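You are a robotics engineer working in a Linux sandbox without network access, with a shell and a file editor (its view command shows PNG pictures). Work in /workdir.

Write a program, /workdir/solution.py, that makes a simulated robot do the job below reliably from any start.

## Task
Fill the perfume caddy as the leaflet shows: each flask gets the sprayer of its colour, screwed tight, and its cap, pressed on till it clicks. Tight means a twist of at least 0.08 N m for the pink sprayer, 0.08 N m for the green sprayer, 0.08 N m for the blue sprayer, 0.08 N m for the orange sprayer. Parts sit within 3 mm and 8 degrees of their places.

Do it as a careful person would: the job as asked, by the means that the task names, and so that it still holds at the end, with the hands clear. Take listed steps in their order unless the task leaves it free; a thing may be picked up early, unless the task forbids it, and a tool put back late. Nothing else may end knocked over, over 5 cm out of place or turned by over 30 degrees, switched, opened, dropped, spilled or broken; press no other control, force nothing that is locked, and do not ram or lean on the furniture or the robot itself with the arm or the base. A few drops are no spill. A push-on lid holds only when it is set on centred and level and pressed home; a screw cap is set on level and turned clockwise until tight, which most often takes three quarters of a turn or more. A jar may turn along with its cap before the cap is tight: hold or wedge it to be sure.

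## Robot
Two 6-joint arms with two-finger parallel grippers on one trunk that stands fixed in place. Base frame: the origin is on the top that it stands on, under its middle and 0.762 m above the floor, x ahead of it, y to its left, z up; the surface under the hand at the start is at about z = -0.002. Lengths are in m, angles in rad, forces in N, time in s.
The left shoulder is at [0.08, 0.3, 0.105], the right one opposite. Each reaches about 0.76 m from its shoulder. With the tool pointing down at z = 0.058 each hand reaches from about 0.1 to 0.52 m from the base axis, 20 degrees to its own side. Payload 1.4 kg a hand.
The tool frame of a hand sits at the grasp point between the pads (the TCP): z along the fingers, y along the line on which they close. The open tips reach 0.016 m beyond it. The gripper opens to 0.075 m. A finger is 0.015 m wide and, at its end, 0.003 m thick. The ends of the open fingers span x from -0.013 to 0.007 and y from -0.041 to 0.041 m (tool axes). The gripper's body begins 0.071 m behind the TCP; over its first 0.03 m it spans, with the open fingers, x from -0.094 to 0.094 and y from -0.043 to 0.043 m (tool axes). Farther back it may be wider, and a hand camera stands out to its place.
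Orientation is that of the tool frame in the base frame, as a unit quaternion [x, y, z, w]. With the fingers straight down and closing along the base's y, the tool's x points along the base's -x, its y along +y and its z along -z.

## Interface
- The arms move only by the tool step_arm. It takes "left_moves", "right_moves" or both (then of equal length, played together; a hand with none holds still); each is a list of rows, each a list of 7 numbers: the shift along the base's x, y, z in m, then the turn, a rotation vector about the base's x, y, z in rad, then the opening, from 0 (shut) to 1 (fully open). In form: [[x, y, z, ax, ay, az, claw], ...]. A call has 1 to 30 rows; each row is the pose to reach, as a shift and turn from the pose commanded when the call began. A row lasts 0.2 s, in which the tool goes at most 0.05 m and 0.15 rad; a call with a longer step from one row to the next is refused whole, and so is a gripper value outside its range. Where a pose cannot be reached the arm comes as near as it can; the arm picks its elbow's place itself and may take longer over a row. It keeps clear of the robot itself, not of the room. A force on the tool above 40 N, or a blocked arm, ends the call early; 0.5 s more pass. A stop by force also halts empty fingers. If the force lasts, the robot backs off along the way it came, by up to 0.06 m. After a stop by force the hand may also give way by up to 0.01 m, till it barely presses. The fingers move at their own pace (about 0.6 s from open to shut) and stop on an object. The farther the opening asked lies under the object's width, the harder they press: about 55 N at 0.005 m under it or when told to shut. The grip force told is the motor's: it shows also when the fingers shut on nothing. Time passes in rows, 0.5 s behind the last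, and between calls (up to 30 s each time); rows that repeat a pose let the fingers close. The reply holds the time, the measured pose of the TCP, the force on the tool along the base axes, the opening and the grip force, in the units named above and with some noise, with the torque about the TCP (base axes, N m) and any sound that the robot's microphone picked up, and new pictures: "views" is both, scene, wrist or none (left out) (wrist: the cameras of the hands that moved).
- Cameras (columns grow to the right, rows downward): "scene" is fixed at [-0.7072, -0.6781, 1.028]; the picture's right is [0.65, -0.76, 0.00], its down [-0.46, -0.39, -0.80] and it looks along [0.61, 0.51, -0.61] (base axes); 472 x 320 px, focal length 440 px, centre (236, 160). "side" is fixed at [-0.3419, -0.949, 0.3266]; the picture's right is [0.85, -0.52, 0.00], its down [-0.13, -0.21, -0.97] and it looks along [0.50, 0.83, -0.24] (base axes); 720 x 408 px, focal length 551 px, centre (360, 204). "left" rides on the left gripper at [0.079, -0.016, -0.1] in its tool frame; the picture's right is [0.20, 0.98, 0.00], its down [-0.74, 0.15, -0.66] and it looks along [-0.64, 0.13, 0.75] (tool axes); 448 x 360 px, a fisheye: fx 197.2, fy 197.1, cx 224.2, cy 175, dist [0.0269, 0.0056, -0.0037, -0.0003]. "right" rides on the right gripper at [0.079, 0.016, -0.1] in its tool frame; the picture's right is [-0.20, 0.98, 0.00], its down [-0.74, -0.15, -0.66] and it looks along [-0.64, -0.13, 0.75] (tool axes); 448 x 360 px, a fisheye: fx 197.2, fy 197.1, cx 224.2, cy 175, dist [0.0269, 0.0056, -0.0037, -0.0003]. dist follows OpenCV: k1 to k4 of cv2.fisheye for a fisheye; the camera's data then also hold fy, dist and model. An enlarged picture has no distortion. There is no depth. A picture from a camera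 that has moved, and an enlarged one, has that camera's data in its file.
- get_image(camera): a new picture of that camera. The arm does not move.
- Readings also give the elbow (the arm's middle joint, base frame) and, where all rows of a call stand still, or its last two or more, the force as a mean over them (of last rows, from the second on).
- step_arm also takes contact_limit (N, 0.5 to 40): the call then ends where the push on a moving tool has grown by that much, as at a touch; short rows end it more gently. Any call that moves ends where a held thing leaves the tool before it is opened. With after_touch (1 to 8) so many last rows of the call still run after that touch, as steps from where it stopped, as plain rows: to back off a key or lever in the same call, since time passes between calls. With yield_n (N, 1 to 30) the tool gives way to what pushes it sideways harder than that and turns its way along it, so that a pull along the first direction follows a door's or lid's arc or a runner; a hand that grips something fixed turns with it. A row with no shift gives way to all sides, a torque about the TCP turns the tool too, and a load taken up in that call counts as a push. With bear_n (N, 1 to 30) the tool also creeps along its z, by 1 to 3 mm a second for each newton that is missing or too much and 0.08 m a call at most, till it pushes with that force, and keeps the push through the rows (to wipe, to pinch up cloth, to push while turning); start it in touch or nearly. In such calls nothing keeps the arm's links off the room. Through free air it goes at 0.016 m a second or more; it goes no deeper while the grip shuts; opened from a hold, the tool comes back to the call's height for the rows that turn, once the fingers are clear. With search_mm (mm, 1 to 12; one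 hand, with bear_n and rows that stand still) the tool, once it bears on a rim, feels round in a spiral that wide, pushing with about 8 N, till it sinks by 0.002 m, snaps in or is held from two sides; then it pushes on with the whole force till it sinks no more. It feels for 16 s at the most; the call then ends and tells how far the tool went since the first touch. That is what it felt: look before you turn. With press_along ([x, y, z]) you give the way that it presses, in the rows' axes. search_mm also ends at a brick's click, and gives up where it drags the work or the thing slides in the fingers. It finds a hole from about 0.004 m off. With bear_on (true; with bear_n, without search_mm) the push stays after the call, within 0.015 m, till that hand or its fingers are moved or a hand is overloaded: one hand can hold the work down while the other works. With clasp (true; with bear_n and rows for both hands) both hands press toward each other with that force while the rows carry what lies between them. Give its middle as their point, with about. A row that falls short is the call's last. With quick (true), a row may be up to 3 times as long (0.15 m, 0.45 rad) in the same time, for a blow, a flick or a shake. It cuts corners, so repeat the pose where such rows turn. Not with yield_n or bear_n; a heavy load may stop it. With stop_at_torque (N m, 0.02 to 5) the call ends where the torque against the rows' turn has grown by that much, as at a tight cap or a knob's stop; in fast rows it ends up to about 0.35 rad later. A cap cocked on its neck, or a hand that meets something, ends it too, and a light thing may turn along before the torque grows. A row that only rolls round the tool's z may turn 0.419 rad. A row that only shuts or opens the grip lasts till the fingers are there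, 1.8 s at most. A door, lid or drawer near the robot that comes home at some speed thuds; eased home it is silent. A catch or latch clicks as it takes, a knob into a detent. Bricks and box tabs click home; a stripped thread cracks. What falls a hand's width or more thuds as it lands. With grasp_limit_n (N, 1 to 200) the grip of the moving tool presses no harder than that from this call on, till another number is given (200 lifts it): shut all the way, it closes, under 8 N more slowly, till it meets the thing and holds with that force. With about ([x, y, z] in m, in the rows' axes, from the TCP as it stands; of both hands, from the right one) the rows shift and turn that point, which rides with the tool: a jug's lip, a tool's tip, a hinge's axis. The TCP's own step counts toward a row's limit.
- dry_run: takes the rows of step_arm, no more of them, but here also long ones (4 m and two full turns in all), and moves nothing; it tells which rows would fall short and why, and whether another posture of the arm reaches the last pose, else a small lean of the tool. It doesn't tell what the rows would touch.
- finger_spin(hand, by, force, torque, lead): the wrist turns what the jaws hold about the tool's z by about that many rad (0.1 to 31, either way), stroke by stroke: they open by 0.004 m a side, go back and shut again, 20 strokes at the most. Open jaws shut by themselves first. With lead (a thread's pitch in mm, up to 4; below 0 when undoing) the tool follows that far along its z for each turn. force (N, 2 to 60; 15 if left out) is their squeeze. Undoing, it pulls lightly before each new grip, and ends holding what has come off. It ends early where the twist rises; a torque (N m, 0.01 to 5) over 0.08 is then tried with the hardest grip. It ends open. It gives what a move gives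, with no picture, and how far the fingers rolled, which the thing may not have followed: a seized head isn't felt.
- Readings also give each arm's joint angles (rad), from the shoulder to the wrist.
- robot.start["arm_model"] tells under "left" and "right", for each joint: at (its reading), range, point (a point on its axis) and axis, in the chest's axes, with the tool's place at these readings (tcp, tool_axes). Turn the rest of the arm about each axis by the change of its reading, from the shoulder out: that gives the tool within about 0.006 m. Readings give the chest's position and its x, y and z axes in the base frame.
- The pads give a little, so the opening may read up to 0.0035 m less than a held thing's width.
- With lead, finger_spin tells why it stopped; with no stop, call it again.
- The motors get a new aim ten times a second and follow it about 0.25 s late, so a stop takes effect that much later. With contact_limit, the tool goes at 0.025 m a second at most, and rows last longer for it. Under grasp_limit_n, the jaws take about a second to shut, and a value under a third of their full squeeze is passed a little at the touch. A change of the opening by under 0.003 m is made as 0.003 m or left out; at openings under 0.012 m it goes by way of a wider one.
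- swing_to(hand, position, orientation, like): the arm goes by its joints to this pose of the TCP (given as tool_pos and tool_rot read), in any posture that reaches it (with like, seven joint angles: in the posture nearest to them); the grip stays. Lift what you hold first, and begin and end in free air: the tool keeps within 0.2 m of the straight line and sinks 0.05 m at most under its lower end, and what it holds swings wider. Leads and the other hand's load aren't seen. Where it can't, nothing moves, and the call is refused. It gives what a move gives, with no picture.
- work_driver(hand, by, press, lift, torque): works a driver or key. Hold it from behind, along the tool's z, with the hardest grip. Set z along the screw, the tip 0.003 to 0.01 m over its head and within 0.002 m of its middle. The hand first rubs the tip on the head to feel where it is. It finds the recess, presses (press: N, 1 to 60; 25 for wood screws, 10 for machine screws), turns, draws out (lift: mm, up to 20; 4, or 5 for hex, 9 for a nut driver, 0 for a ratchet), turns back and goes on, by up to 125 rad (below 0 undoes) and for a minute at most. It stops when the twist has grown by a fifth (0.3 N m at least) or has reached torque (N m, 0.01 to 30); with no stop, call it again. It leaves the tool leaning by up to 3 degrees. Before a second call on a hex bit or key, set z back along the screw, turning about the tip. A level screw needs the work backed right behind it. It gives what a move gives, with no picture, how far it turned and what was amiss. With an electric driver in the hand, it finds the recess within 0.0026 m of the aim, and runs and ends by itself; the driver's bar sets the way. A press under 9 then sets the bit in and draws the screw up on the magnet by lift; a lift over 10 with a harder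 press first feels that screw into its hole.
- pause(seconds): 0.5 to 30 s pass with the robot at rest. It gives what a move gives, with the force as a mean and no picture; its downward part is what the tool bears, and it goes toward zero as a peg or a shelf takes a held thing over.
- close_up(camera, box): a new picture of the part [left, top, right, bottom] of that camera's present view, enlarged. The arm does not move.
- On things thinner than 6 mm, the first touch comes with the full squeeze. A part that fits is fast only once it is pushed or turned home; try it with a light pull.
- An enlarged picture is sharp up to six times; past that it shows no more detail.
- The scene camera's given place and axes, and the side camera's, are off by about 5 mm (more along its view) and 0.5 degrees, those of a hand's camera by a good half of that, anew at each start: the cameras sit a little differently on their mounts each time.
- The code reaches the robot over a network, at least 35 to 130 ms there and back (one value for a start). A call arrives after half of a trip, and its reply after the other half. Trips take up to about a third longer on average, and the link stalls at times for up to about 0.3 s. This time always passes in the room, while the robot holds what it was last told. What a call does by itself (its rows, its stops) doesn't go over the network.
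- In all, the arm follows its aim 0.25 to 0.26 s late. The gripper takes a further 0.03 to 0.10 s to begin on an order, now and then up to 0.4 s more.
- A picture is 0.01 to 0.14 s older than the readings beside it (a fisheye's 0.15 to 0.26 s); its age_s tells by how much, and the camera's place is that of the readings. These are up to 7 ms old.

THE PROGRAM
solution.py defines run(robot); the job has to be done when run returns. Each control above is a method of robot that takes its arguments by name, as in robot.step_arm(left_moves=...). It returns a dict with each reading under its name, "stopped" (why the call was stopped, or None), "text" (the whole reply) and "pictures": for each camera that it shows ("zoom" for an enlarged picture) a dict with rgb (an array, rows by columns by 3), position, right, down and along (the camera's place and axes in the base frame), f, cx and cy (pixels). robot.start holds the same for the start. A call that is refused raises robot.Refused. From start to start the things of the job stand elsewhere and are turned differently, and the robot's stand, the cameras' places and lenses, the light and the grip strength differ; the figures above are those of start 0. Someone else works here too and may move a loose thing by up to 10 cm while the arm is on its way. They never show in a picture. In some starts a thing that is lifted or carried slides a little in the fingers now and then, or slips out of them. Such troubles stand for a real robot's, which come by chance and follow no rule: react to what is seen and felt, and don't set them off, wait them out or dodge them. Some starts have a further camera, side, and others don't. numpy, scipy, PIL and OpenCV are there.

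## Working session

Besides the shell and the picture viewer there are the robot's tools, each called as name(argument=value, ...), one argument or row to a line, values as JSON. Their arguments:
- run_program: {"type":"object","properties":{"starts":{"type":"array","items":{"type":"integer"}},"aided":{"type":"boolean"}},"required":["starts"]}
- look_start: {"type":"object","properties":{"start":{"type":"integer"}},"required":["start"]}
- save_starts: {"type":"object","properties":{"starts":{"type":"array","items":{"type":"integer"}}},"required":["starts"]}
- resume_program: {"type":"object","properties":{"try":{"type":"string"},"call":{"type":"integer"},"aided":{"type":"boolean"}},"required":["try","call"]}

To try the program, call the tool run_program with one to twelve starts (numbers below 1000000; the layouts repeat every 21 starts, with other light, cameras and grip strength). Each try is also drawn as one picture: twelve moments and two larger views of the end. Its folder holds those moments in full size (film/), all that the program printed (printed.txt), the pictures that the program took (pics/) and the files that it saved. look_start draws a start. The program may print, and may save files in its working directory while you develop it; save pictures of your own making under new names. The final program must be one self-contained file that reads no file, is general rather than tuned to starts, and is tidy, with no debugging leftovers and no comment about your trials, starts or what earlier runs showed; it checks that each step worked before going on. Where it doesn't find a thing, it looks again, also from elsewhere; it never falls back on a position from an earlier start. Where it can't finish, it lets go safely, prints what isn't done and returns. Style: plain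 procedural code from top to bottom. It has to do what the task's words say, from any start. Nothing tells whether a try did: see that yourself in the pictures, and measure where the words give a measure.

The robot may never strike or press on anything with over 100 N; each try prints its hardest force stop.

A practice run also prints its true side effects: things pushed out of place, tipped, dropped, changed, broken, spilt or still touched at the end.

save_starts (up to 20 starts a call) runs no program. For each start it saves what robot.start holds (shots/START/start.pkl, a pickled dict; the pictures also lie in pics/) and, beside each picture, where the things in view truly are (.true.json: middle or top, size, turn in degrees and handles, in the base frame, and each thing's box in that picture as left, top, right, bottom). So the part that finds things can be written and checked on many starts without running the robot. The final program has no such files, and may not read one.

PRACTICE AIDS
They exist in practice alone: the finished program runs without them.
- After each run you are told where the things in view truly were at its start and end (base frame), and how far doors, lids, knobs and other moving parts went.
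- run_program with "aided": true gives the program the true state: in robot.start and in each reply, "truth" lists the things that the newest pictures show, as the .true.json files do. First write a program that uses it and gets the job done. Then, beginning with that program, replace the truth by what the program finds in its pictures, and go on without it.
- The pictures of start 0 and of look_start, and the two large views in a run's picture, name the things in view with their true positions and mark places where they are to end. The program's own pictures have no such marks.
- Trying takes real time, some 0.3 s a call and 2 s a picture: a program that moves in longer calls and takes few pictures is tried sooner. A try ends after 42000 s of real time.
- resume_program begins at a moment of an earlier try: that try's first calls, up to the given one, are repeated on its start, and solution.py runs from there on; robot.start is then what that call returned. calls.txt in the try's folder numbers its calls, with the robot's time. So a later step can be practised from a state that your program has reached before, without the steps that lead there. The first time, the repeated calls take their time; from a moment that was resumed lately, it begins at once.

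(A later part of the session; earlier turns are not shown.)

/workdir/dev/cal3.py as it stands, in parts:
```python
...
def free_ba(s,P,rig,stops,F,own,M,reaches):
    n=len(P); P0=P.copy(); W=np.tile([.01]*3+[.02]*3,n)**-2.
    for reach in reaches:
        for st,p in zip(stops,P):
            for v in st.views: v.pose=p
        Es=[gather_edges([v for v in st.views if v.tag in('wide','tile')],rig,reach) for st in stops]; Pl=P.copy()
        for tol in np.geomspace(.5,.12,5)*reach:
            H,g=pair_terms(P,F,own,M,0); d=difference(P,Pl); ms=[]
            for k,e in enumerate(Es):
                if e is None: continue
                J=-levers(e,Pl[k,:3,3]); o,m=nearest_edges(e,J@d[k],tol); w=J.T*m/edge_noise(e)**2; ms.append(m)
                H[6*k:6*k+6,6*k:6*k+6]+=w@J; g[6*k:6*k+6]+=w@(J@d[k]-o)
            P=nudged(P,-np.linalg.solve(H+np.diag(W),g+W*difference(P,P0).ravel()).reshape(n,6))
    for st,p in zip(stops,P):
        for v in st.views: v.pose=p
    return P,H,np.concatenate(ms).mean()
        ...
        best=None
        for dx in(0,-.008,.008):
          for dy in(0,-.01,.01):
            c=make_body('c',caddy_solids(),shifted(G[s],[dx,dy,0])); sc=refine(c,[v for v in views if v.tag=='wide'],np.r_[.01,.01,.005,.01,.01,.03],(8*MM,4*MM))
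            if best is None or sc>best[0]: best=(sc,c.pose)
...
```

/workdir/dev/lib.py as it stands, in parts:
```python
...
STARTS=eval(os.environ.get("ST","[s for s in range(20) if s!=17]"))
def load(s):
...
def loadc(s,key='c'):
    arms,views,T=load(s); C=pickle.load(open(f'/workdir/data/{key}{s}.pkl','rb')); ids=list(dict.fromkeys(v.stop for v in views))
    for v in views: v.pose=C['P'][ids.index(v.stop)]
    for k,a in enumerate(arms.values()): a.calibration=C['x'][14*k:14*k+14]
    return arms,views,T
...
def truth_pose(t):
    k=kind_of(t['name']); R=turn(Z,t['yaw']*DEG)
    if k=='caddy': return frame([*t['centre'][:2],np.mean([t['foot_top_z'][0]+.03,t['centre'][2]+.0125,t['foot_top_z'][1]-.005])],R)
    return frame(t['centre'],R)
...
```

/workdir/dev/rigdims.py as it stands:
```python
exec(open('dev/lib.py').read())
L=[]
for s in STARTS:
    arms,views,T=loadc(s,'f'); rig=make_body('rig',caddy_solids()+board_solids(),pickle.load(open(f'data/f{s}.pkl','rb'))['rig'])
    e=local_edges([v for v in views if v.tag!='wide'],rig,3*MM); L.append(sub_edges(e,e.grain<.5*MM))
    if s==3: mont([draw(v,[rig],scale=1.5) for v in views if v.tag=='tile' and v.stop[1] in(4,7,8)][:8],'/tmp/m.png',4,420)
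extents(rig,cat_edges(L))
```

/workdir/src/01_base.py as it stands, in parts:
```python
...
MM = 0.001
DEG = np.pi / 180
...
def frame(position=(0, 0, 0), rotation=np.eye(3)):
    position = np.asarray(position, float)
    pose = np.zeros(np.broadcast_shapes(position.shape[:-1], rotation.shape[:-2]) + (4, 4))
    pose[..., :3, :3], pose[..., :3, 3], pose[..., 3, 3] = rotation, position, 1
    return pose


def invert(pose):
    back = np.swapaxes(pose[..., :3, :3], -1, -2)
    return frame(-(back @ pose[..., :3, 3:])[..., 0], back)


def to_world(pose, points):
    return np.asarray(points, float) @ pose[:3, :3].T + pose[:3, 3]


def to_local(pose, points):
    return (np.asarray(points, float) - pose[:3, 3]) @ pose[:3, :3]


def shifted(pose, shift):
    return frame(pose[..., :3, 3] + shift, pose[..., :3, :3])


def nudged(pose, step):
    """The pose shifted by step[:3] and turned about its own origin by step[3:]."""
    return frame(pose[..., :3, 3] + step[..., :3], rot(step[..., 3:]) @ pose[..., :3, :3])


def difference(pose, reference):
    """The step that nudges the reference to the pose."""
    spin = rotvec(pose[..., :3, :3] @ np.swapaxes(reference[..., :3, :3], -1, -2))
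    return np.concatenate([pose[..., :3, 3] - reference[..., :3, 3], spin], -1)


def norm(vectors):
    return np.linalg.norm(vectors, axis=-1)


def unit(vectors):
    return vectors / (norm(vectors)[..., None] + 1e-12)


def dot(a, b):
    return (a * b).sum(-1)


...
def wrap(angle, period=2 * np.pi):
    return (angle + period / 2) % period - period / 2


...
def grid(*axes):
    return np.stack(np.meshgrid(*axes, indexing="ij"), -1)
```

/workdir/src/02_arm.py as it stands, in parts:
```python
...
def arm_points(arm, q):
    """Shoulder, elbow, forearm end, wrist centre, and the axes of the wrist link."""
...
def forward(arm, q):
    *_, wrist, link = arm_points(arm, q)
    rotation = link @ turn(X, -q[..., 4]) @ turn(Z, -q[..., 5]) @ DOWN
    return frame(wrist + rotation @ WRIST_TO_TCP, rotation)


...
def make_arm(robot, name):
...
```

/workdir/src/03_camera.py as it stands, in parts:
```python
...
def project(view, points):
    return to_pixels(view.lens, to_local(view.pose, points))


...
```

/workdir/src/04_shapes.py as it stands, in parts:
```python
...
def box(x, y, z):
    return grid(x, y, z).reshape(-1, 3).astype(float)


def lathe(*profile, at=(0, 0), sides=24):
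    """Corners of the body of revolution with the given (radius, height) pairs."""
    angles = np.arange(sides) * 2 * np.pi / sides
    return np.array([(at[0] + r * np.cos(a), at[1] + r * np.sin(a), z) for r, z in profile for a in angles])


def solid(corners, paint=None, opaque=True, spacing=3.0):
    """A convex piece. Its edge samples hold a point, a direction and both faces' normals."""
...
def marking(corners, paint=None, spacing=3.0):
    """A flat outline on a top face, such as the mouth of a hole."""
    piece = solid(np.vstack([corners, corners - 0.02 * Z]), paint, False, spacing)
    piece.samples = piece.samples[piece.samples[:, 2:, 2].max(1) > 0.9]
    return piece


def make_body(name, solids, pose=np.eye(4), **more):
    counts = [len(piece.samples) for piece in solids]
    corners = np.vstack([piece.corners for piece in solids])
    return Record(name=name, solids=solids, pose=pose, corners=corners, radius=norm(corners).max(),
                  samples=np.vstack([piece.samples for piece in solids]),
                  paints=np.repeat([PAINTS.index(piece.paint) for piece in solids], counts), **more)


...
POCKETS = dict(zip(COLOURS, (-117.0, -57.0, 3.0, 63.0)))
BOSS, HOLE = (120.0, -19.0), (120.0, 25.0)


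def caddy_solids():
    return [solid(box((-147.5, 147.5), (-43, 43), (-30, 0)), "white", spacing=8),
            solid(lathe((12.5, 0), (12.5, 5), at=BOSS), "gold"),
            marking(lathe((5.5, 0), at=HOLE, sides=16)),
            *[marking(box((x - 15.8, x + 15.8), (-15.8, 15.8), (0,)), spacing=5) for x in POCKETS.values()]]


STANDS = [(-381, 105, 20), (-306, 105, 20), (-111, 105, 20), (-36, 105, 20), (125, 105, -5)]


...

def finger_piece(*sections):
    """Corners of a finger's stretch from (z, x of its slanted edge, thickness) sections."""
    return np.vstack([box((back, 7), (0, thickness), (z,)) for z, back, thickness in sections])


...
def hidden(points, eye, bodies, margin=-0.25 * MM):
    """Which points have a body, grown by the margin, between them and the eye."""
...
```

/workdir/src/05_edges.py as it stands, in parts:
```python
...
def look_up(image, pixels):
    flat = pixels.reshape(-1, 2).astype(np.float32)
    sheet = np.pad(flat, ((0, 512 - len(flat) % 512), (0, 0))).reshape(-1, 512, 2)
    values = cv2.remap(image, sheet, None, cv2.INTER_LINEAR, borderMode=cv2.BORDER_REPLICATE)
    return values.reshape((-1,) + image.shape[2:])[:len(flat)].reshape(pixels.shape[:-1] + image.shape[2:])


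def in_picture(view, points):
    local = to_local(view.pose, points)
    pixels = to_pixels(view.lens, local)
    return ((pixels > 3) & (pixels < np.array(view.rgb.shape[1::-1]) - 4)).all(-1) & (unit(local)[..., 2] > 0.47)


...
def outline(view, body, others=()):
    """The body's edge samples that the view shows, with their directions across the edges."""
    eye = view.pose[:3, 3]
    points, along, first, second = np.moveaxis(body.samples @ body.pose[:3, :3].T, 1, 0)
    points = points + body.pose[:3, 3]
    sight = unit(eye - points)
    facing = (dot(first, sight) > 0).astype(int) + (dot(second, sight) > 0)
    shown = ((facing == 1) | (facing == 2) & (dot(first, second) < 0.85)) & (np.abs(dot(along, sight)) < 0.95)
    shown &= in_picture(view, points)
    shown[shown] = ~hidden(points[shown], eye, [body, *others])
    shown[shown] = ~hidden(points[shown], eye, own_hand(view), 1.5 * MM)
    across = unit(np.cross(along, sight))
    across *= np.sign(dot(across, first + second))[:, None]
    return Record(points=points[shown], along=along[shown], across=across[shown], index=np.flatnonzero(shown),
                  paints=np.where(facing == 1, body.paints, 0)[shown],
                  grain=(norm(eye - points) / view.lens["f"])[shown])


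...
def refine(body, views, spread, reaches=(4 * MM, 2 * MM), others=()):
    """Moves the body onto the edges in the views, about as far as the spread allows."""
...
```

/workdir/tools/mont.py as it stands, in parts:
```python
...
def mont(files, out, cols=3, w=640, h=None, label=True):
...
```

View /tmp/m.png

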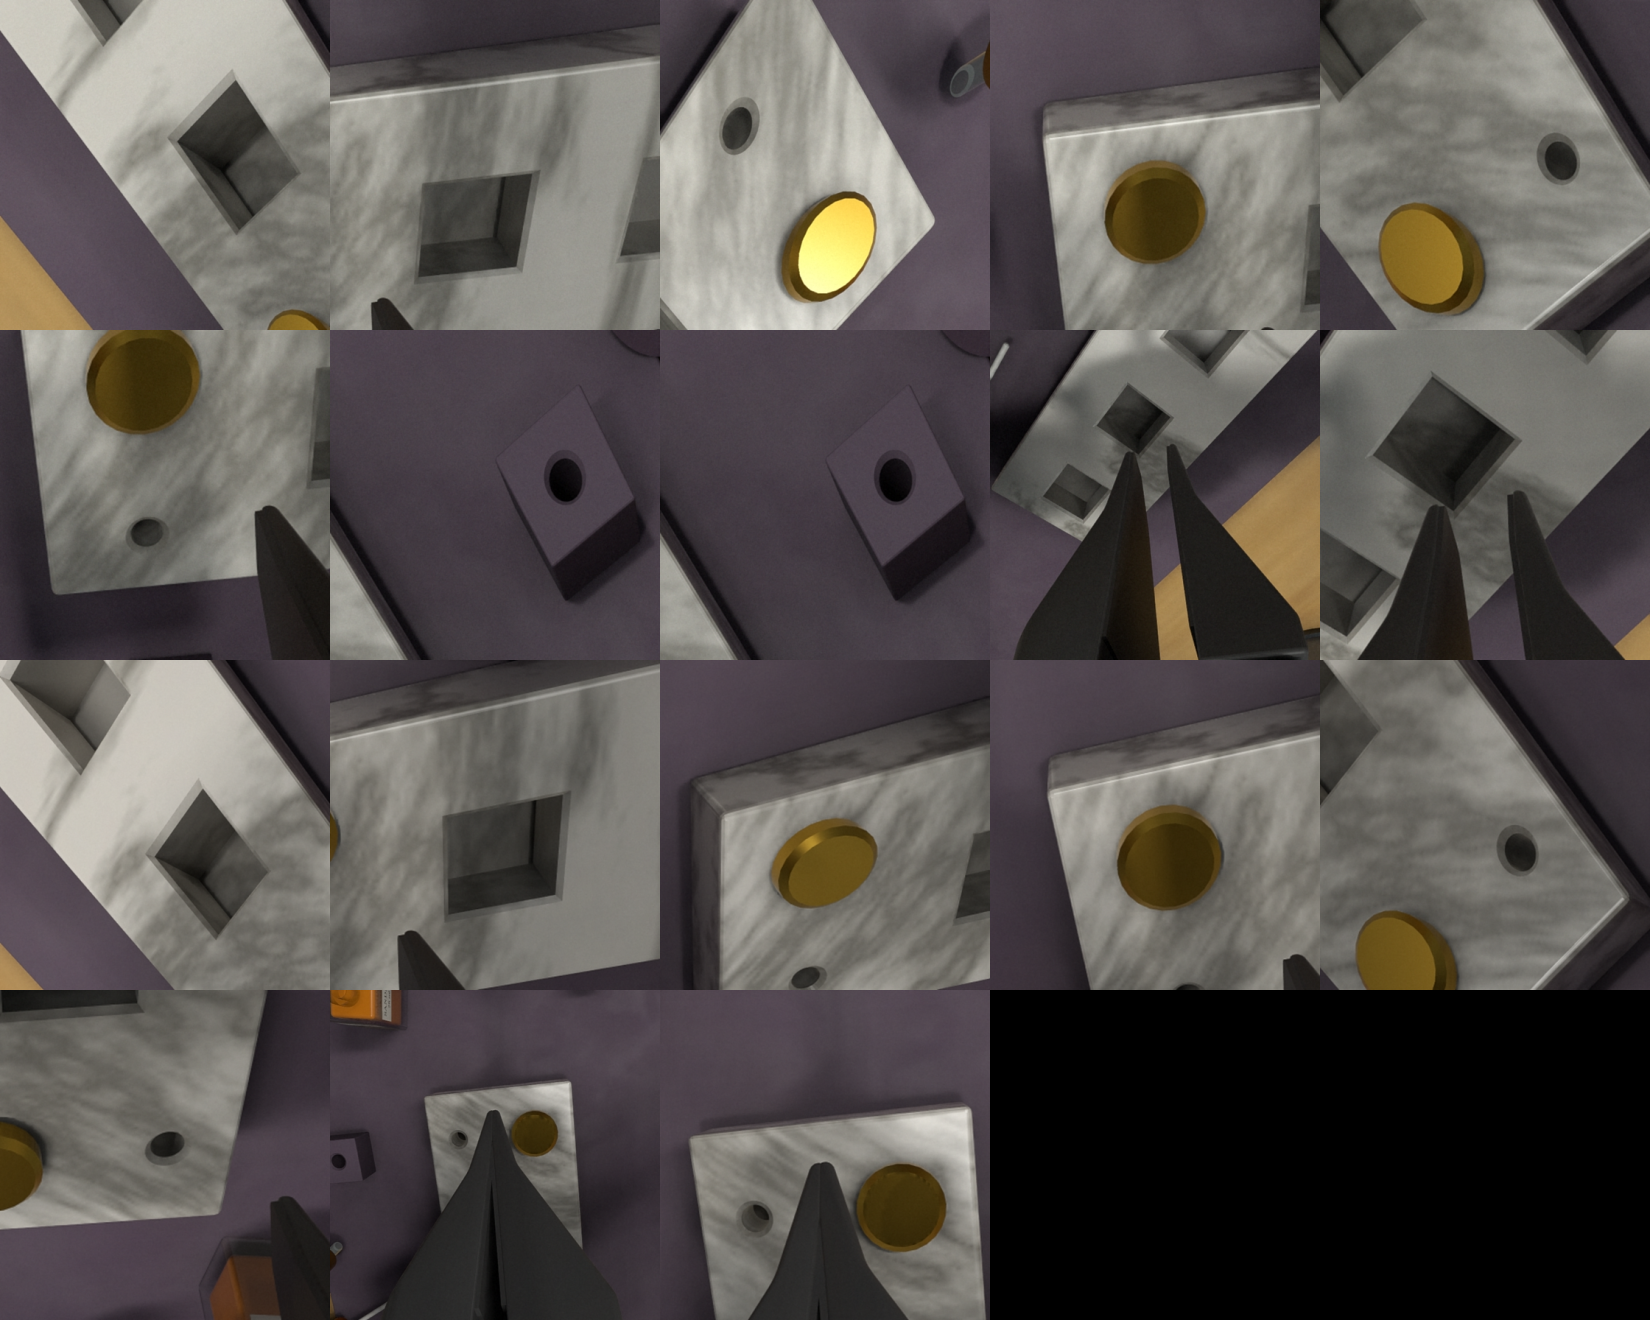

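```bash
cd /workdir && python3 - <<'E'
s=open('src/04_shapes.py').read()
a=s.index('def caddy_solids'); b=s.index('STANDS =')
s=s[:a]+'''def caddy_solids():
    return [solid(box((-147.0, 147.0), (-42.5, 42.5), (-29.5, -0.5)), "white", spacing=8),
            solid(lathe((13, 0), (13, 3.5), (11.5, 5), at=BOSS), "gold"),
            *[marking(lathe(rim, at=HOLE, sides=16)) for rim in ((5.6, 0), (4.2, -1.4))],
            *[marking(box((x - half, x + half), (-half, half), (z,)), spacing=5)
              for x in POCKETS.values() for half, z in ((16.2, 0), (14.8, -1.4))]]


'''+s[b:]
s=s.replace("(125, 105, -5)]","(119, 105, 0)]")
s=s.replace('''                  paints=np.repeat(''','''                  opaque=np.repeat([piece.opaque for piece in solids], counts),
                  paints=np.repeat(''')
open('src/04_shapes.py','w').write(s)
s=open('src/05_edges.py').read()
s=s.replace("shown[shown] = ~hidden(points[shown], eye, [body, *others])","shown[shown] = ~hidden((points + 2 * MM * sight * ~body.opaque[:, None])[shown], eye, [body, *others])")
open('src/05_edges.py','w').write(s)
s=open('dev/cal3.py').read()
s=s.replace("shifted(G[s],","shifted(pickle.load(open(f'/workdir/data/f{s}.pkl','rb'))['rig'] if os.path.exists(f'/workdir/data/f{s}.pkl') else truth_pose(T['perfume caddy']),").replace("v.tag in('wide','tile')]","v.tag not in('tips','fingers')]").replace("for dx in(0,-.008,.008)","for dx in(0,-.008,.008,-.016,.016)")
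open('dev/cal3.py','w').write(s)
E
cat >> dev/lib.py <<'E'
def tomo(items,rr,zz,square=False,res=.1,span=8):
    """items: (view,pose). Edge energy over (r,z) in mm."""
    R=np.arange(*rr,res)*MM; H=np.arange(*zz,res)*MM; acc=np.zeros((len(H),len(R))); G=grid(H,R)
    for v,pose in items:
        im=cv2.GaussianBlur(np.log(v.rgb.astype(np.float32)+15),(0,0),1.0); eye=to_local(pose,v.pose[:3,3])
        for k in range(24):
            a=(k//6*90 if square else k*15)*DEG; u=np.r_[np.cos(a),np.sin(a),0]; t=np.cross(Z,u)
            p=u*R.mean()+Z*H.mean()+(t*(k%6-2.5)/2.5*span*MM if square else 0); ac=unit(np.cross(t,eye-p))
            if not in_picture(v,to_world(pose,p)) or abs(unit(eye-p)@t)>.9: continue
            ss=np.arange(-400,401)*.1*MM; pts=to_world(pose,p+ss[:,None]*ac); pr=look_up(im,project(v,pts))
            g=norm(ndimage.gaussian_filter1d(pr,1,axis=0,order=1)); g=g*((g>np.roll(g,1))&(g>=np.roll(g,-1)))*in_picture(v,pts); g=ndimage.gaussian_filter1d(g**2/(g**2+.025**2),1.2)
            acc+=np.interp((G[...,1]-R.mean())*(ac@u)+(G[...,0]-H.mean())*ac[2],ss,g)
    acc=acc-.7*cv2.GaussianBlur(acc,(0,0),6); im=(np.clip(acc/np.percentile(acc,99.9),0,1)*255).astype(np.uint8)[::-1]
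    pk=(acc==ndimage.maximum_filter(acc,9))&(acc>.3*acc.max()); print([(round(float(r)*1000,1),round(float(z)*1000,1),round(float(w/acc.max()),1)) for w,(z,r) in sorted(zip(acc[pk],G[pk].tolist()),reverse=True)[:8]])
    return cv2.applyColorMap(im,cv2.COLORMAP_INFERNO)
E
export ST=[21,22,24,26]; python3 dev/cal3.py; sed -i "s/v.tag!='wide'/v.tag not in('wide','tips','fingers')/" dev/rigdims.py; python3 dev/rigdims.py
cat > /tmp/a.py <<'E'
exec(open('dev/lib.py').read())
I={k:[] for k in('p','boss','hole')}
for s in STARTS:
    arms,views,T=loadc(s,'f'); P=pickle.load(open(f'data/f{s}.pkl','rb'))['rig']
    for v in views:
        if v.tag in('p0','p1','p2','p3'): I['p'].append((v,P@frame([list(POCKETS.values())[int(v.tag[1])]*MM,0,0])))
        if v.tag=='boss': I['boss'].append((v,P@frame(np.r_[BOSS,0]*MM)))
        if v.tag=='hole': I['hole'].append((v,P@frame(np.r_[HOLE,0]*MM)))
mont([tomo(I['p'],(8,22),(-30,4),True),tomo(I['boss'],(6,20),(-10,10)),tomo(I['hole'],(0,14),(-30,4))],'/tmp/m.png',3,400)
E
python3 /tmp/a.py
```

```text
21 0.65 [1.23 2.78 1.3 ] [0.29 0.15 0.13]
22 0.63 [1.35 0.99 1.04] [0.18 0.3  0.08]
24 0.65 [1.06 0.93 0.84] [0.22 0.24 0.07]
26 0.61 [1.62 1.97 0.93] [0.22 0.28 0.09]
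0 white 2329 merit 0.79 mid [  0.36   0.04 -14.19] half [147.06  42.63  13.1 ] z [-27.29  -1.1 ]
1 gold 2226 merit 0.62 mid [120.12 -19.77   3.33] half [13.06 13.04  3.65] z [-0.32  6.98]
2 None 502 merit 0.74 mid [120.12  25.41  -1.64] half [4.31 4.22 0.01] z [-1.65 -1.63]
3 None 522 merit 0.78 mid [120.14  25.4   -1.7 ] half [4.31 4.3  0.01] z [-1.71 -1.69]
4 None 581 merit 0.71 mid [-115.94    0.02   -1.41] half [15.74 14.67  0.01] z [-1.42 -1.4 ]
5 None 582 merit 0.86 mid [-116.94    0.11   -1.63] half [14.73 14.67  0.01] z [-1.64 -1.62]
6 None 755 merit 0.81 mid [-56.94   0.09  -1.67] half [14.75 14.68  0.01] z [-1.68 -1.66]
7 None 742 merit 0.82 mid [-56.94   0.1   -1.67] half [14.74 14.67  0.01] z [-1.68 -1.66]
8 None 845 merit 0.76 mid [ 3.05  0.06 -1.65] half [14.72 14.67  0.01] z [-1.66 -1.64]
9 None 839 merit 0.76 mid [ 3.06  0.07 -1.65] half [14.71 14.66  0.01] z [-1.66 -1.64]
10 None 980 merit 0.77 mid [62.87  0.03 -1.58] half [14.7  14.66  0.01] z [-1.59 -1.57]
11 None 967 merit 0.78 mid [62.87  0.03 -1.58] half [14.69 14.65  0.01] z [-1.59 -1.57]
12 purple 27 merit 0.66 mid [-92.5   19.71 -33.14] half [410.   124.97   2.86] z [-36.   -30.28]
16 None 19 merit 0.81 mid [-36.68 105.29  -4.68] half [13.97 13.71 24.68] z [-29.35  20.  ]
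17 None 244 merit 0.33 mid [117.79 104.72 -15.54] half [13.24 13.59 13.78] z [-29.31  -1.76]
22 None 84 merit 0.28 mid [117.85 104.61   0.75] half [1.59 2.27 0.01] z [0.74 0.76]
[(14.7, -1.1, 1.0), (16.2, 0.6, 0.6), (14.8, -21.9, 0.4)]
[(13.2, 3.3, 1.0), (13.6, -0.8, 1.0), (13.7, 4.9, 0.8), (11.1, 5.5, 0.8), (11.8, 6.9, 0.7), (12.8, 4.6, 0.7), (11.5, 3.4, 0.7), (10.8, 6.5, 0.7)]
[(4.2, -2.1, 1.0), (3.9, -1.3, 0.9), (5.4, 0.4, 0.8), (3.3, -0.4, 0.8), (2.7, -3.6, 0.8), (1.4, -7.3, 0.8), (3.2, -2.1, 0.8), (2.8, 0.3, 0.7)]
```

```bash
cd /workdir && python3 - <<'E'
s=open('src/04_shapes.py').read()
a=s.index('BOSS, HOLE ='); b=s.index('def finger_piece')
s=s[:a]+'''BOSS, HOLE = (120.0, -19.7), (120.0, 25.4)
BOARD_TOP, TABLE_TOP = -28, -34
STANDS = [(-381.5, 105, 22), (-306.5, 105, 22), (-111.5, 105, 22), (-36.5, 105, 22), (118.5, 105, -2)]


def caddy_solids():
    return [solid(box((-147.0, 147.2), (-42.6, 42.6), (BOARD_TOP + 0.7, -0.7)), "white", spacing=8),
            solid(lathe((13.3, 0), (13.3, 5.5), (11.8, 7), at=BOSS), "gold"),
            *[marking(lathe(rim, at=HOLE, sides=16)) for rim in ((5.7, 0), (4.2, -1.5))],
            *[marking(box((x - half, x + half), (-half, half), (z,)), spacing=5)
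              for x in POCKETS.values() for half, z in ((16.2, 0), (14.7, -1.5))]]


def board_solids():
    corners = [lathe((12, TABLE_TOP), (12, BOARD_TOP), at=(x, y), sides=12)
               for x in (-490.5, 305.5) for y in (-93, 133)]
    return [solid(np.vstack(corners), "purple", spacing=16),
            *[solid(box((x - 14, x + 14), (y - 14, y + 14), (BOARD_TOP, top)), spacing=8) for x, y, top in STANDS],
            *[marking(lathe((3, top - 1), at=(x, y), sides=12)) for x, y, top in STANDS[:4]]]


'''+s[b:]
open('src/04_shapes.py','w').write(s)
E
export ST=[21,22,24,26]; python3 dev/cal3.py; sed -i 's/e.grain<.5\*MM/e.grain<.8*MM/' dev/rigdims.py; python3 dev/rigdims.py; python3 /tmp/a.py
cat > /tmp/b.py <<'E'
exec(open('dev/lib.py').read())
for s in STARTS:
    arms,views,T=loadc(s,'f'); P=pickle.load(open(f'data/f{s}.pkl','rb'))['rig']; R=[]
    for x in range(100,150,8):
        b=make_body('l',[solid(box((-14,14),(-14,14),(-26,0))),marking(lathe((4.2,-1),sides=12))],P@frame([x*MM,.105,-.002]))
        R.append((refine(b,[v for v in views if v.tag in('wide','tile','low')],np.r_[.01,.01,.005,1e-4,1e-4,1e-4],(8*MM,4*MM,2*MM)),(to_local(P,b.pose[:3,3])*1000).round(1).tolist()))
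    print(s,max(R))
E
python3 /tmp/b.py; ST=[4,6,7,8,9,12] python3 /tmp/b.py
```

```text
21 0.69 [0.98 2.67 0.96] [0.25 0.16 0.11]
22 0.65 [0.64 0.98 1.18] [0.2  0.16 0.08]
24 0.68 [0.64 1.07 0.83] [0.24 0.16 0.09]
26 0.64 [1.07 2.18 1.15] [0.27 0.2  0.08]
0 white 6293 merit 0.81 mid [  0.28   0.02 -13.76] half [147.17  42.8   12.87] z [-26.63  -0.89]
1 gold 4468 merit 0.65 mid [120.03 -19.89   3.34] half [13.02 13.02  3.52] z [-0.18  6.86]
2 None 1069 merit 0.77 mid [120.08  25.5   -1.4 ] half [4.28 4.25 0.01] z [-1.41 -1.39]
3 None 1107 merit 0.78 mid [120.09  25.5   -1.46] half [4.29 4.29 0.01] z [-1.47 -1.45]
4 None 1287 merit 0.72 mid [-115.99    0.01   -1.44] half [15.76 14.73  0.01] z [-1.45 -1.43]
5 None 1287 merit 0.85 mid [-117.      0.09   -1.62] half [14.73 14.72  0.01] z [-1.63 -1.61]
6 None 1671 merit 0.82 mid [-56.99   0.03  -1.58] half [14.73 14.71  0.01] z [-1.59 -1.57]
7 None 1661 merit 0.83 mid [-56.99   0.04  -1.58] half [14.72 14.7   0.01] z [-1.59 -1.57]
8 None 1593 merit 0.77 mid [ 3.    0.02 -1.62] half [14.73 14.72  0.01] z [-1.63 -1.61]
9 None 1586 merit 0.76 mid [ 3.01  0.03 -1.62] half [14.72 14.71  0.01] z [-1.63 -1.61]
10 None 1536 merit 0.77 mid [62.81 -0.01 -1.46] half [14.69 14.7   0.01] z [-1.47 -1.45]
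11 None 1534 merit 0.77 mid [62.81 -0.   -1.46] half [14.67 14.69  0.01] z [-1.47 -1.45]
12 purple 2478 merit 0.76 mid [-92.36  19.98 -30.66] half [410.07 125.04   1.98] z [-32.64 -28.69]
13 None 285 merit 0.76 mid [-381.63  104.96   -2.94] half [13.86 13.78 24.87] z [-27.81  21.92]
14 None 494 merit 0.75 mid [-306.49  104.89   -2.82] half [13.89 13.79 24.76] z [-27.58  21.93]
15 None 366 merit 0.75 mid [-111.86  104.95   -3.02] half [13.94 13.76 24.47] z [-27.49  21.45]
16 None 351 merit 0.78 mid [-36.88 104.86  -3.18] half [13.89 13.76 24.58] z [-27.76  21.4 ]
17 None 660 merit 0.44 mid [116.6  104.9  -16.14] half [13.47 13.74 11.63] z [-27.77  -4.51]
18 None 132 merit 0.86 mid [-381.61  105.     21.37] half [2.82 2.83 0.01] z [21.36 21.38]
19 None 141 merit 0.89 mid [-306.5   104.91   21.2 ] half [2.89 2.87 0.01] z [21.19 21.21]
20 None 137 merit 0.86 mid [-111.78  105.11   20.74] half [2.73 2.67 0.01] z [20.73 20.75]
21 None 117 merit 0.88 mid [-36.78 104.9   20.74] half [2.89 2.81 0.01] z [20.73 20.75]
[(14.7, -1.1, 1.0), (16.3, 0.6, 0.7), (14.8, -21.8, 0.4)]
[(13.0, 5.2, 1.0), (11.0, 7.2, 0.7), (13.5, 0.6, 0.6), (11.3, 6.0, 0.4), (14.2, 2.9, 0.3)]
[(4.0, -1.0, 1.0), (5.7, 0.6, 0.8), (3.9, -19.6, 0.7), (5.7, 1.9, 0.6), (4.2, -22.2, 0.5), (1.5, -9.9, 0.5), (2.9, -5.8, 0.5), (4.3, -2.7, 0.5)]
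21 (np.float64(0.6422706244435634), [112.7, 104.8, -3.9])
22 (np.float64(0.5614259609890577), [112.6, 105.0, -3.9])
24 (np.float64(0.6535074530239489), [112.8, 104.9, -4.1])
26 (np.float64(0.5510740334250821), [112.5, 105.0, -4.6])
4 (np.float64(0.6560677634466185), [112.8, 104.7, -4.3])
6 (np.float64(0.6541921591194282), [113.0, 105.0, -4.8])
7 (np.float64(0.6401832386607148), [112.6, 105.1, -4.7])
8 (np.float64(0.6340891893121378), [113.1, 104.9, -4.7])
9 (np.float64(0.6592471183943672), [112.8, 105.0, -4.4])
12 (np.float64(0.6178446863842003), [112.8, 104.8, -3.9])
```

```bash
cd /workdir && python3 - <<'E'
s=open('src/04_shapes.py').read()
s=s.replace("(120.0, -19.7), (120.0, 25.4)","(120.0, -19.9), (120.0, 25.5)").replace("(-381.5, 105, 22), (-306.5, 105, 22), (-111.5, 105, 22), (-36.5, 105, 22), (118.5, 105, -2)","(-382, 105, 22), (-307, 105, 22), (-112, 105, 22), (-37, 105, 22), (113, 105, -4)")
s=s.replace("(-147.0, 147.2), (-42.6, 42.6), (BOARD_TOP + 0.7, -0.7)","(-147.0, 147.3), (-42.7, 42.7), (BOARD_TOP + 1, -0.7)").replace("(13.3, 0), (13.3, 5.5), (11.8, 7)","(13, 0), (13, 5), (11, 7)").replace("(4.2, -1.5))]","(4.15, -1.5))]")
open('src/04_shapes.py','w').write(s)
E
sed -i 's/t\[.foot_top_z.\]\[0\]+.03,t\[.centre.\]\[2\]+.0125,t\[.foot_top_z.\]\[1\]-.005/t["foot_top_z"][0]+.028,t["centre"][2]+.0105,t["foot_top_z"][1]-.007/' dev/lib.py
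export OMP_NUM_THREADS=1 OPENBLAS_NUM_THREADS=1
(ST=[0,1,2,3,4,5,6,7,8,9,21] python3 dev/cal3.py > /tmp/o1 &  ST=[10,11,12,13,14,15,16,18,19,22,24,26] python3 dev/cal3.py >/tmp/o2; wait); cut -c1-7 /tmp/o1 /tmp/o2 | xargs; python3 dev/rigdims.py | cut -c1-100 | grep -v "^\(2\|4\|6\|8\|10\|18\|19\|20\|21\) "
cat > dev/fit3.py <<'E'
exec(open('/workdir/dev/lib.py').read())
from scipy.optimize import least_squares
D={s:pickle.load(open(f'data/f{s}.pkl','rb')) for s in STARTS+[21,22,24,26]}
A=[Record(base=np.r_[.06,.3,.105]),Record(base=np.r_[.06,-.3,.105])]
def torques(arm,q):
    sh,el,end,wrist,link=arm_points(arm,q); T=forward(arm,q); mass=T[:,:3,3]+T[:,:3,:3]@np.r_[-.03,0,-.09]; ax=link[...,1]
    lv=lambda a,p,m:dot(a,np.cross(Z,m-p))
    return np.stack([lv(ax,sh,mass)+.6*lv(ax,sh,end)+1.2*lv(ax,sh,el),lv(ax,el,mass)+.8*lv(ax,el,end),lv(ax,end,mass),lv(-link[...,0],wrist,mass)],1)
def model(d,x,g):
    Q=np.array(d['Q']); left=np.array(d['left']); out=np.zeros((len(Q),4,4))
    for k,m in enumerate((left,~left)):
        c=x[22*k:22*k+22]; t=torques(A[k],Q[m]); q=Q[m]+c[:6]; q[:,1:5]+=t*(c[12:16]+g[:4]); q[:,3:5]+=.06*DEG*np.tanh(t[:,2:]/.005)
        B=frame(A[k].base); out[m]=nudged(B,c[16:22])@invert(B)@forward(A[k],q)@nudged(d['mount'][k],c[6:12])
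    return nudged(np.eye(4),x[44:50])@out
def fit(d,g,spread):
    G=d['true']@invert(d['rig']); P=G@d['P']; n=len(P); x=np.zeros(50)
    for it in range(3):
        M=model(d,x,g); J=np.stack([difference(model(d,x+1e-6*e,g),M).ravel()/1e-6 for e in np.eye(50)],1)
        Jq=(J[:,:6]+J[:,22:28]).reshape(n,6,6)*np.r_[.08,.05,.05,.06,.08,.08]*DEG
        C=np.linalg.inv(d['H'])+sparse.block_diag(list(Jq@Jq.transpose(0,2,1))).toarray(); W=np.linalg.inv(C); r=difference(P,M).ravel()
        H=J.T@W@J+np.diag(spread**-2.); dx=np.linalg.solve(H,J.T@W@r-x/spread**2); x+=dx; r-=J@dx
    return x,r@W@r,r.reshape(n,6),r@W@r+((x/spread)**2).sum()+np.linalg.slogdet(H*spread*spread[:,None])[1]
U=np.r_[[DEG]*6,[MM]*3,[DEG]*3,[DEG*10]*4,[MM]*3,[DEG]*3]; U=np.r_[U,U,[MM]*3,[DEG]*3]
def trial(name,g,flex,base,gauge):
    a=np.r_[[1.5*DEG]*3,3*DEG,2*DEG,4*DEG,[2.5*MM]*3,[.25*DEG]*3,flex,base]; R=[fit(d,np.array(g),np.r_[a,a,gauge]) for d in D.values()]
    Xs=np.array([r[0] for r in R])/U; r=np.vstack([r[2] for r in R])
    print('==',name,'chi',np.mean([r[1] for r in R]).round(),'nll',np.mean([r[3] for r in R]).round(1),r[:,:3].std(0)*1000,r[:,3:].std(0)/DEG)
    B=Xs[:,:44].reshape(-1,22); print(B.mean(0),Xs[:,44:].mean(0)); print(B.std(0),Xs[:,44:].std(0)); return Xs
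e=1e-7
if __name__=='__main__':
    trial('old level',[0,0,.06,.07],[e,e,.03,.03],[e]*6,[.02,.02,.01,e,e,.03])
    trial('flex level',[0,0,.06,.07],[.03]*4,[e]*6,[.02,.02,.01,e,e,.03])
    trial('flex free',[0,0,.06,.07],[.03]*4,[e]*6,[.02,.02,.01,.02,.02,.03])
    trial('flex base',[0,0,.06,.07],[.03]*4,[.005]*3+[.01,.01,e],[.0003,.0003,.0003,e,e,.005])
E
python3 dev/fit3.py
```

```text
0 0.73 1 0.71 2 0.69 3 0.7 [ 4 0.68 5 0.71 6 0.69 7 0.69 8 0.69 9 0.71 21 0.71 10 0.69 11 0.68 12 0.7 13 0.71 14 0.71 15 0.73 16 0.72 18 0.69 19 0.71 22 0.68 24 0.7 26 0.66
0 white 19875 merit 0.81 mid [  0.25  -0.01 -13.58] half [147.23  42.87  12.77] z [-26.35  -0.8 ]
1 gold 10567 merit 0.69 mid [120.05 -19.97   3.66] half [13.17 13.23  3.36] z [0.3  7.02]
3 None 2576 merit 0.81 mid [120.1   25.47  -1.26] half [4.23 4.28 0.01] z [-1.27 -1.25]
5 None 3346 merit 0.82 mid [-117.07    0.04   -1.61] half [14.71 14.71  0.01] z [-1.62 -1.6 ]
7 None 4363 merit 0.83 mid [-57.08  -0.03  -1.47] half [14.67 14.66  0.01] z [-1.48 -1.46]
9 None 3747 merit 0.75 mid [ 2.93 -0.03 -1.47] half [14.76 14.73  0.01] z [-1.48 -1.46]
11 None 2732 merit 0.75 mid [62.79 -0.04 -1.43] half [14.7  14.72  0.01] z [-1.44 -1.42]
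12 purple 14647 merit 0.76 mid [-92.42  19.97 -30.51] half [410.05 125.04   2.19] z [-32.7  -28.32]
13 None 2199 merit 0.74 mid [-382.12  104.96   -2.88] half [13.85 13.83 24.75] z [-27.63  21.86]
14 None 2928 merit 0.72 mid [-306.97  104.9    -2.92] half [13.87 13.8  24.74] z [-27.65  21.82]
15 None 3259 merit 0.74 mid [-112.03  105.07   -3.04] half [13.89 13.81 24.64] z [-27.68  21.6 ]
16 None 4010 merit 0.75 mid [-37.02 104.98  -3.03] half [13.88 13.8  24.65] z [-27.68  21.62]
17 None 2605 merit 0.70 mid [112.83 104.92 -15.95] half [13.83 13.8  11.66] z [-27.61  -4.29]
== old level chi 621.0 nll 819.4 [1.08 0.95 1.12] [0.28 0.22 0.11]
[-0.24  0.31 -0.39  0.65 -0.19 -0.49 -0.61  0.52 -1.52  0.04  0.01 -0.01  0.    0.    0.1  -0.11  0.   -0.   -0.   -0.   -0.   -0.  ] [ 1.25 -0.37 -1.12  0.   -0.    0.25]
[1.34 0.48 0.92 2.13 1.23 2.15 1.93 1.71 2.65 0.2  0.18 0.04 0.   0.   0.13 0.15 0.   0.   0.   0.   0.   0.  ] [5.81 3.48 2.81 0.   0.   1.45]
== flex level chi 558.0 nll 769.2 [1.04 0.9  1.03] [0.27 0.24 0.11]
[-0.21 -0.2  -0.59  0.38 -0.2  -0.55 -0.69  0.49 -2.19  0.03  0.04 -0.01  0.07  0.14  0.03 -0.12  0.   -0.   -0.   -0.   -0.   -0.  ] [ 1.8  -0.25 -0.76 -0.   -0.    0.17]
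[1.35 0.33 0.66 2.07 1.24 2.13 1.93 1.7  2.46 0.2  0.18 0.04 0.03 0.11 0.14 0.15 0.   0.   0.   0.   0.   0.  ] [5.81 3.45 2.69 0.   0.   1.44]
== flex free chi 261.0 nll 483.8 [0.89 0.95 0.62] [0.18 0.17 0.1 ]
[-0.21  0.36 -0.35  0.64 -0.13 -0.56 -0.76  0.56 -1.6   0.04  0.04 -0.02  0.05  0.04  0.02  0.03  0.   -0.   -0.   -0.   -0.   -0.  ] [ 3.6  -0.18 -4.03 -0.04 -0.94  0.16]
[1.34 0.42 0.66 2.   1.16 2.14 1.91 1.71 2.38 0.2  0.18 0.04 0.02 0.11 0.16 0.15 0.   0.   0.   0.   0.   0.  ] [5.84 3.45 2.19 0.12 0.21 1.45]
== flex base chi 153.0 nll 386.6 [0.67 0.64 0.54] [0.13 0.15 0.09]
[-0.06  0.28 -0.37  0.67 -0.11 -0.57 -0.79  0.55 -1.59  0.04  0.04 -0.02  0.04  0.05  0.02  0.02  1.83  0.03 -3.13 -0.01 -0.89 -0.  ] [ 0.01  0.   -0.02  0.   -0.    0.02]
[0.42 0.41 0.45 2.09 1.18 2.21 1.94 1.72 2.41 0.2  0.17 0.04 0.02 0.07 0.12 0.12 8.71 2.73 2.24 0.16 0.3  0.  ] [0.04 0.02 0.01 0.   0.   0.21]
```

```bash
cd /workdir && cat > /tmp/a.py <<'E'
__name__='x'; exec(open('dev/fit3.py').read())
Xs=trial('flex base',[0,0,.06,.07],[.03]*4,[.012,.005,.005,.02,.02,e],[.0003,.0003,.0003,e,e,.005])
for s,x in zip(D,Xs):
    st=pickle.load(open(f'data/s{s}.pkl','rb'))['start']; r=Record(start=st); o=[]
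    for n in('left','right'):
        a=make_arm(r,n); q=np.array(st[n+'_joint angles'])[[0,1,3,4,5,6]]; o+=[a.base*1000,np.abs(wrap(a.q-q,np.pi/2)).max().round(3)]
    print(s,x[16:21],x[38:43],*o)
E
python3 /tmp/a.py
```

```text
== flex base chi 153.0 nll 385.6 [0.67 0.64 0.54] [0.13 0.15 0.09]
[-0.04  0.29 -0.37  0.68 -0.11 -0.57 -0.79  0.55 -1.58  0.04  0.04 -0.02  0.04  0.05  0.02  0.02  1.85  0.05 -3.16 -0.01 -0.91 -0.  ] [ 0.    0.   -0.02  0.   -0.    0.  ]
[0.44 0.41 0.46 2.09 1.18 2.21 1.94 1.72 2.41 0.2  0.17 0.04 0.02 0.07 0.12 0.12 9.43 2.64 2.25 0.16 0.3  0.  ] [0.01 0.02 0.01 0.   0.   0.05]
0 [10.95  1.1  -2.71  0.13 -1.01] [ 2.15  5.78 -4.1  -0.12 -1.38] [ 60. 300. 105.] 0.02 [  60. -300.  105.] 0.001
1 [-0.14 -0.95 -0.42 -0.05 -1.25] [19.65 -2.01 -8.31 -0.15 -0.4 ] [ 60. 300. 105.] 0.02 [  60. -300.  105.] 0.001
2 [ 7.38 -1.66 -4.97 -0.04 -1.14] [-16.69   2.14  -4.07  -0.11  -0.5 ] [ 60. 300. 105.] 0.017 [  60. -300.  105.] 0.002
3 [-10.05   0.02   0.24  -0.1   -0.32] [ 4.8  -0.7  -5.17 -0.06 -1.22] [ 60. 300. 105.] 0.017 [  60. -300.  105.] 0.002
4 [-2.8  -0.39 -1.39  0.26 -0.79] [ 2.14 -1.64 -6.91  0.02 -0.94] [ 60. 300. 105.] 0.019 [  60. -300.  105.] 0.003
5 [ 4.44 -2.09 -0.69  0.27 -1.34] [-7.46  0.93 -0.83 -0.04 -1.04] [ 60. 300. 105.] 0.018 [  60. -300.  105.] 0.002
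6 [15.23  1.61 -0.53  0.16 -1.1 ] [-18.71   4.49  -0.77   0.13  -0.46] [ 60. 300. 105.] 0.416 [  60. -300.  105.] 0.002
7 [-3.54  0.23  0.19 -0.04 -1.15] [-4.75  3.55 -4.62 -0.11 -1.1 ] [ 60. 300. 105.] 0.008 [  60. -300.  105.] 0.002
8 [-12.75  -3.    -0.23   0.08  -0.65] [ 0.17 -5.57 -4.66 -0.17 -1.22] [ 60. 300. 105.] 0.018 [  60. -300.  105.] 0.002
9 [ 3.65 -0.69 -2.82  0.03 -0.78] [ 8.3  -1.56 -2.12 -0.1  -0.88] [ 60. 300. 105.] 0.017 [  60. -300.  105.] 0.001
10 [17.97  5.76 -2.33  0.06 -0.7 ] [ 6.51  2.29 -4.2  -0.32 -0.73] [ 60. 300. 105.] 0.02 [  60. -300.  105.] 0.001
11 [-3.52  1.56 -1.28  0.07 -0.62] [-5.15  2.77 -4.68 -0.   -0.99] [ 60. 300. 105.] 0.019 [  60. -300.  105.] 0.001
12 [-4.72  0.44 -4.28  0.05 -1.2 ] [-1.48 -1.06 -6.09 -0.13 -0.55] [ 60. 300. 105.] 0.018 [  60. -300.  105.] 0.002
13 [-3.27 -1.38 -2.69  0.1  -0.88] [ 4.1  -3.89 -1.38 -0.08 -0.44] [ 60. 300. 105.] 0.018 [  60. -300.  105.] 0.003
14 [-7.73 -0.49 -3.13  0.26 -1.17] [16.91 -1.98 -3.87 -0.23 -1.17] [ 60. 300. 105.] 0.011 [  60. -300.  105.] 0.003
15 [-0.    2.85 -2.7   0.12 -1.18] [18.16 -0.4  -4.37 -0.59 -1.28] [ 60. 300. 105.] 0.018 [  60. -300.  105.] 0.001
16 [-12.27  -3.13  -1.36   0.09  -0.76] [ 2.56  3.06 -3.5   0.01 -0.56] [ 60. 300. 105.] 0.02 [  60. -300.  105.] 0.001
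18 [ 8.91  0.15 -4.4  -0.03 -1.12] [ 0.62  2.49 -1.11 -0.04 -0.55] [ 60. 300. 105.] 0.019 [  60. -300.  105.] 0.001
19 [ 8.67 -1.14 -3.43 -0.03 -1.04] [12.92 -5.08 -6.78  0.1  -0.83] [ 60. 300. 105.] 0.018 [  60. -300.  105.] 0.002
21 [11.59  0.61 -5.38  0.1  -0.81] [ 1.95  6.04 -3.52 -0.11 -1.36] [ 60. 300. 105.] 0.02 [  60. -300.  105.] 0.002
22 [-0.16 -1.36 -0.26  0.17 -1.08] [19.32 -1.95 -9.12 -0.11 -0.39] [ 60. 300. 105.] 0.02 [  60. -300.  105.] 0.001
24 [-10.17  -0.08   0.68  -0.02  -0.42] [ 4.86 -0.77 -3.87 -0.06 -1.14] [ 60. 300. 105.] 0.017 [  60. -300.  105.] 0.001
26 [ 4.38 -3.42 -2.99  0.32 -1.11] [-7.69  1.   -4.4  -0.05 -1.  ] [ 60. 300. 105.] 0.019 [  60. -300.  105.] 0.003
```

```bash
cd /workdir
cat > /tmp/a.py <<'E'
__name__='x'; exec(open('dev/fit3.py').read().replace("np.r_[.08,.05,.05,.06,.08,.08]*DEG","SL*DEG").replace("    return x,r@W@r","    global HH; HH=H\n    return x,r@W@r").replace("print(B.mean(0),Xs[:,44:].mean(0)); print(B.std(0),Xs[:,44:].std(0));",""))
b=[.012,.005,.005,.02,.02,e]; g=[.0003,.0003,.0003,e,e,.005]
SL=np.r_[.08,.05,.05,.06,.08,.08]
trial('none',[0,0,.063,.073],[e,e,.02,.02],b,g)
trial('fixed',[.007,.009,.063,.073],[e,e,.02,.02],b,g)
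trial('j2',[.008,0,.063,.073],[.003,e,.02,.02],b,g)
Xs=trial('all',[.007,.009,.063,.073],[.003,.006,.02,.02],b,g)
print((np.sqrt(np.diag(np.linalg.inv(HH)))/U)[:22])
k=list(D)
for a,c in((0,21),(1,22),(3,24),(5,26)): print((Xs[k.index(a)]-Xs[k.index(c)])[:44].reshape(2,22)[:,:12])
print(Xs[:,6:9].mean(0),Xs[:,28:31].mean(0))
S0=SL.copy()
for j in range(6):
    SL=S0.copy(); SL[j]*=.5; trial('sl%d'%j,[.007,.009,.063,.073],[.003,.006,.02,.02],b,g)
E
python3 /tmp/a.py
```

```text
== none chi 170.0 nll 390.3 [0.68 0.67 0.6 ] [0.14 0.16 0.09]
== fixed chi 157.0 nll 377.7 [0.68 0.64 0.54] [0.13 0.16 0.09]
== j2 chi 156.0 nll 378.5 [0.68 0.64 0.54] [0.13 0.16 0.09]
== all chi 156.0 nll 378.0 [0.68 0.64 0.54] [0.13 0.16 0.09]
[0.28 0.12 0.38 0.34 0.06 0.25 0.19 0.54 0.63 0.03 0.04 0.24 0.01 0.03 0.09 0.1  1.48 0.5  1.3  0.08 0.08 0.  ]
[[-0.06  0.39  0.42 -0.52  0.03  0.34 -1.34  0.93 -1.61 -0.01 -0.15 -0.01]
 [ 0.02  0.11  0.04 -0.04 -0.    0.06 -3.48 -1.92  3.75 -0.1   0.41  0.03]]
[[-0.11  0.18 -0.19  0.13 -0.13  0.05 -4.38  1.56  2.16 -0.22 -0.33 -0.02]
 [ 0.03 -0.17  0.07 -0.06 -0.03 -0.08 -1.56  3.96  1.72 -0.07  0.36 -0.09]]
[[-0.13 -0.14 -0.06  0.11 -0.1   0.38  2.78  2.21 -2.71 -0.33  0.1  -0.05]
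 [-0.1   0.05 -0.15  0.13 -0.1   0.13 -2.03 -2.18  2.61 -0.07 -0.35  0.04]]
[[-0.26  0.31  0.31 -0.43  0.   -0.22 -1.72 -0.68 -0.16 -0.01 -0.24  0.02]
 [ 0.07 -0.12  1.11 -1.03  0.05 -0.16 -0.86 -0.3  -1.53  0.2  -0.18  0.  ]]
[-0.42  0.86 -1.23] [-1.16  0.25 -1.9 ]
== sl0 chi 168.0 nll 394.8 [0.68 0.64 0.55] [0.13 0.16 0.09]
== sl1 chi 165.0 nll 390.5 [0.68 0.65 0.54] [0.13 0.16 0.09]
== sl2 chi 163.0 nll 388.5 [0.68 0.64 0.54] [0.13 0.16 0.09]
== sl3 chi 180.0 nll 408.8 [0.69 0.65 0.55] [0.13 0.15 0.09]
== sl4 chi 174.0 nll 403.5 [0.68 0.65 0.55] [0.13 0.16 0.09]
== sl5 chi 167.0 nll 392.0 [0.68 0.65 0.54] [0.13 0.16 0.09]
```

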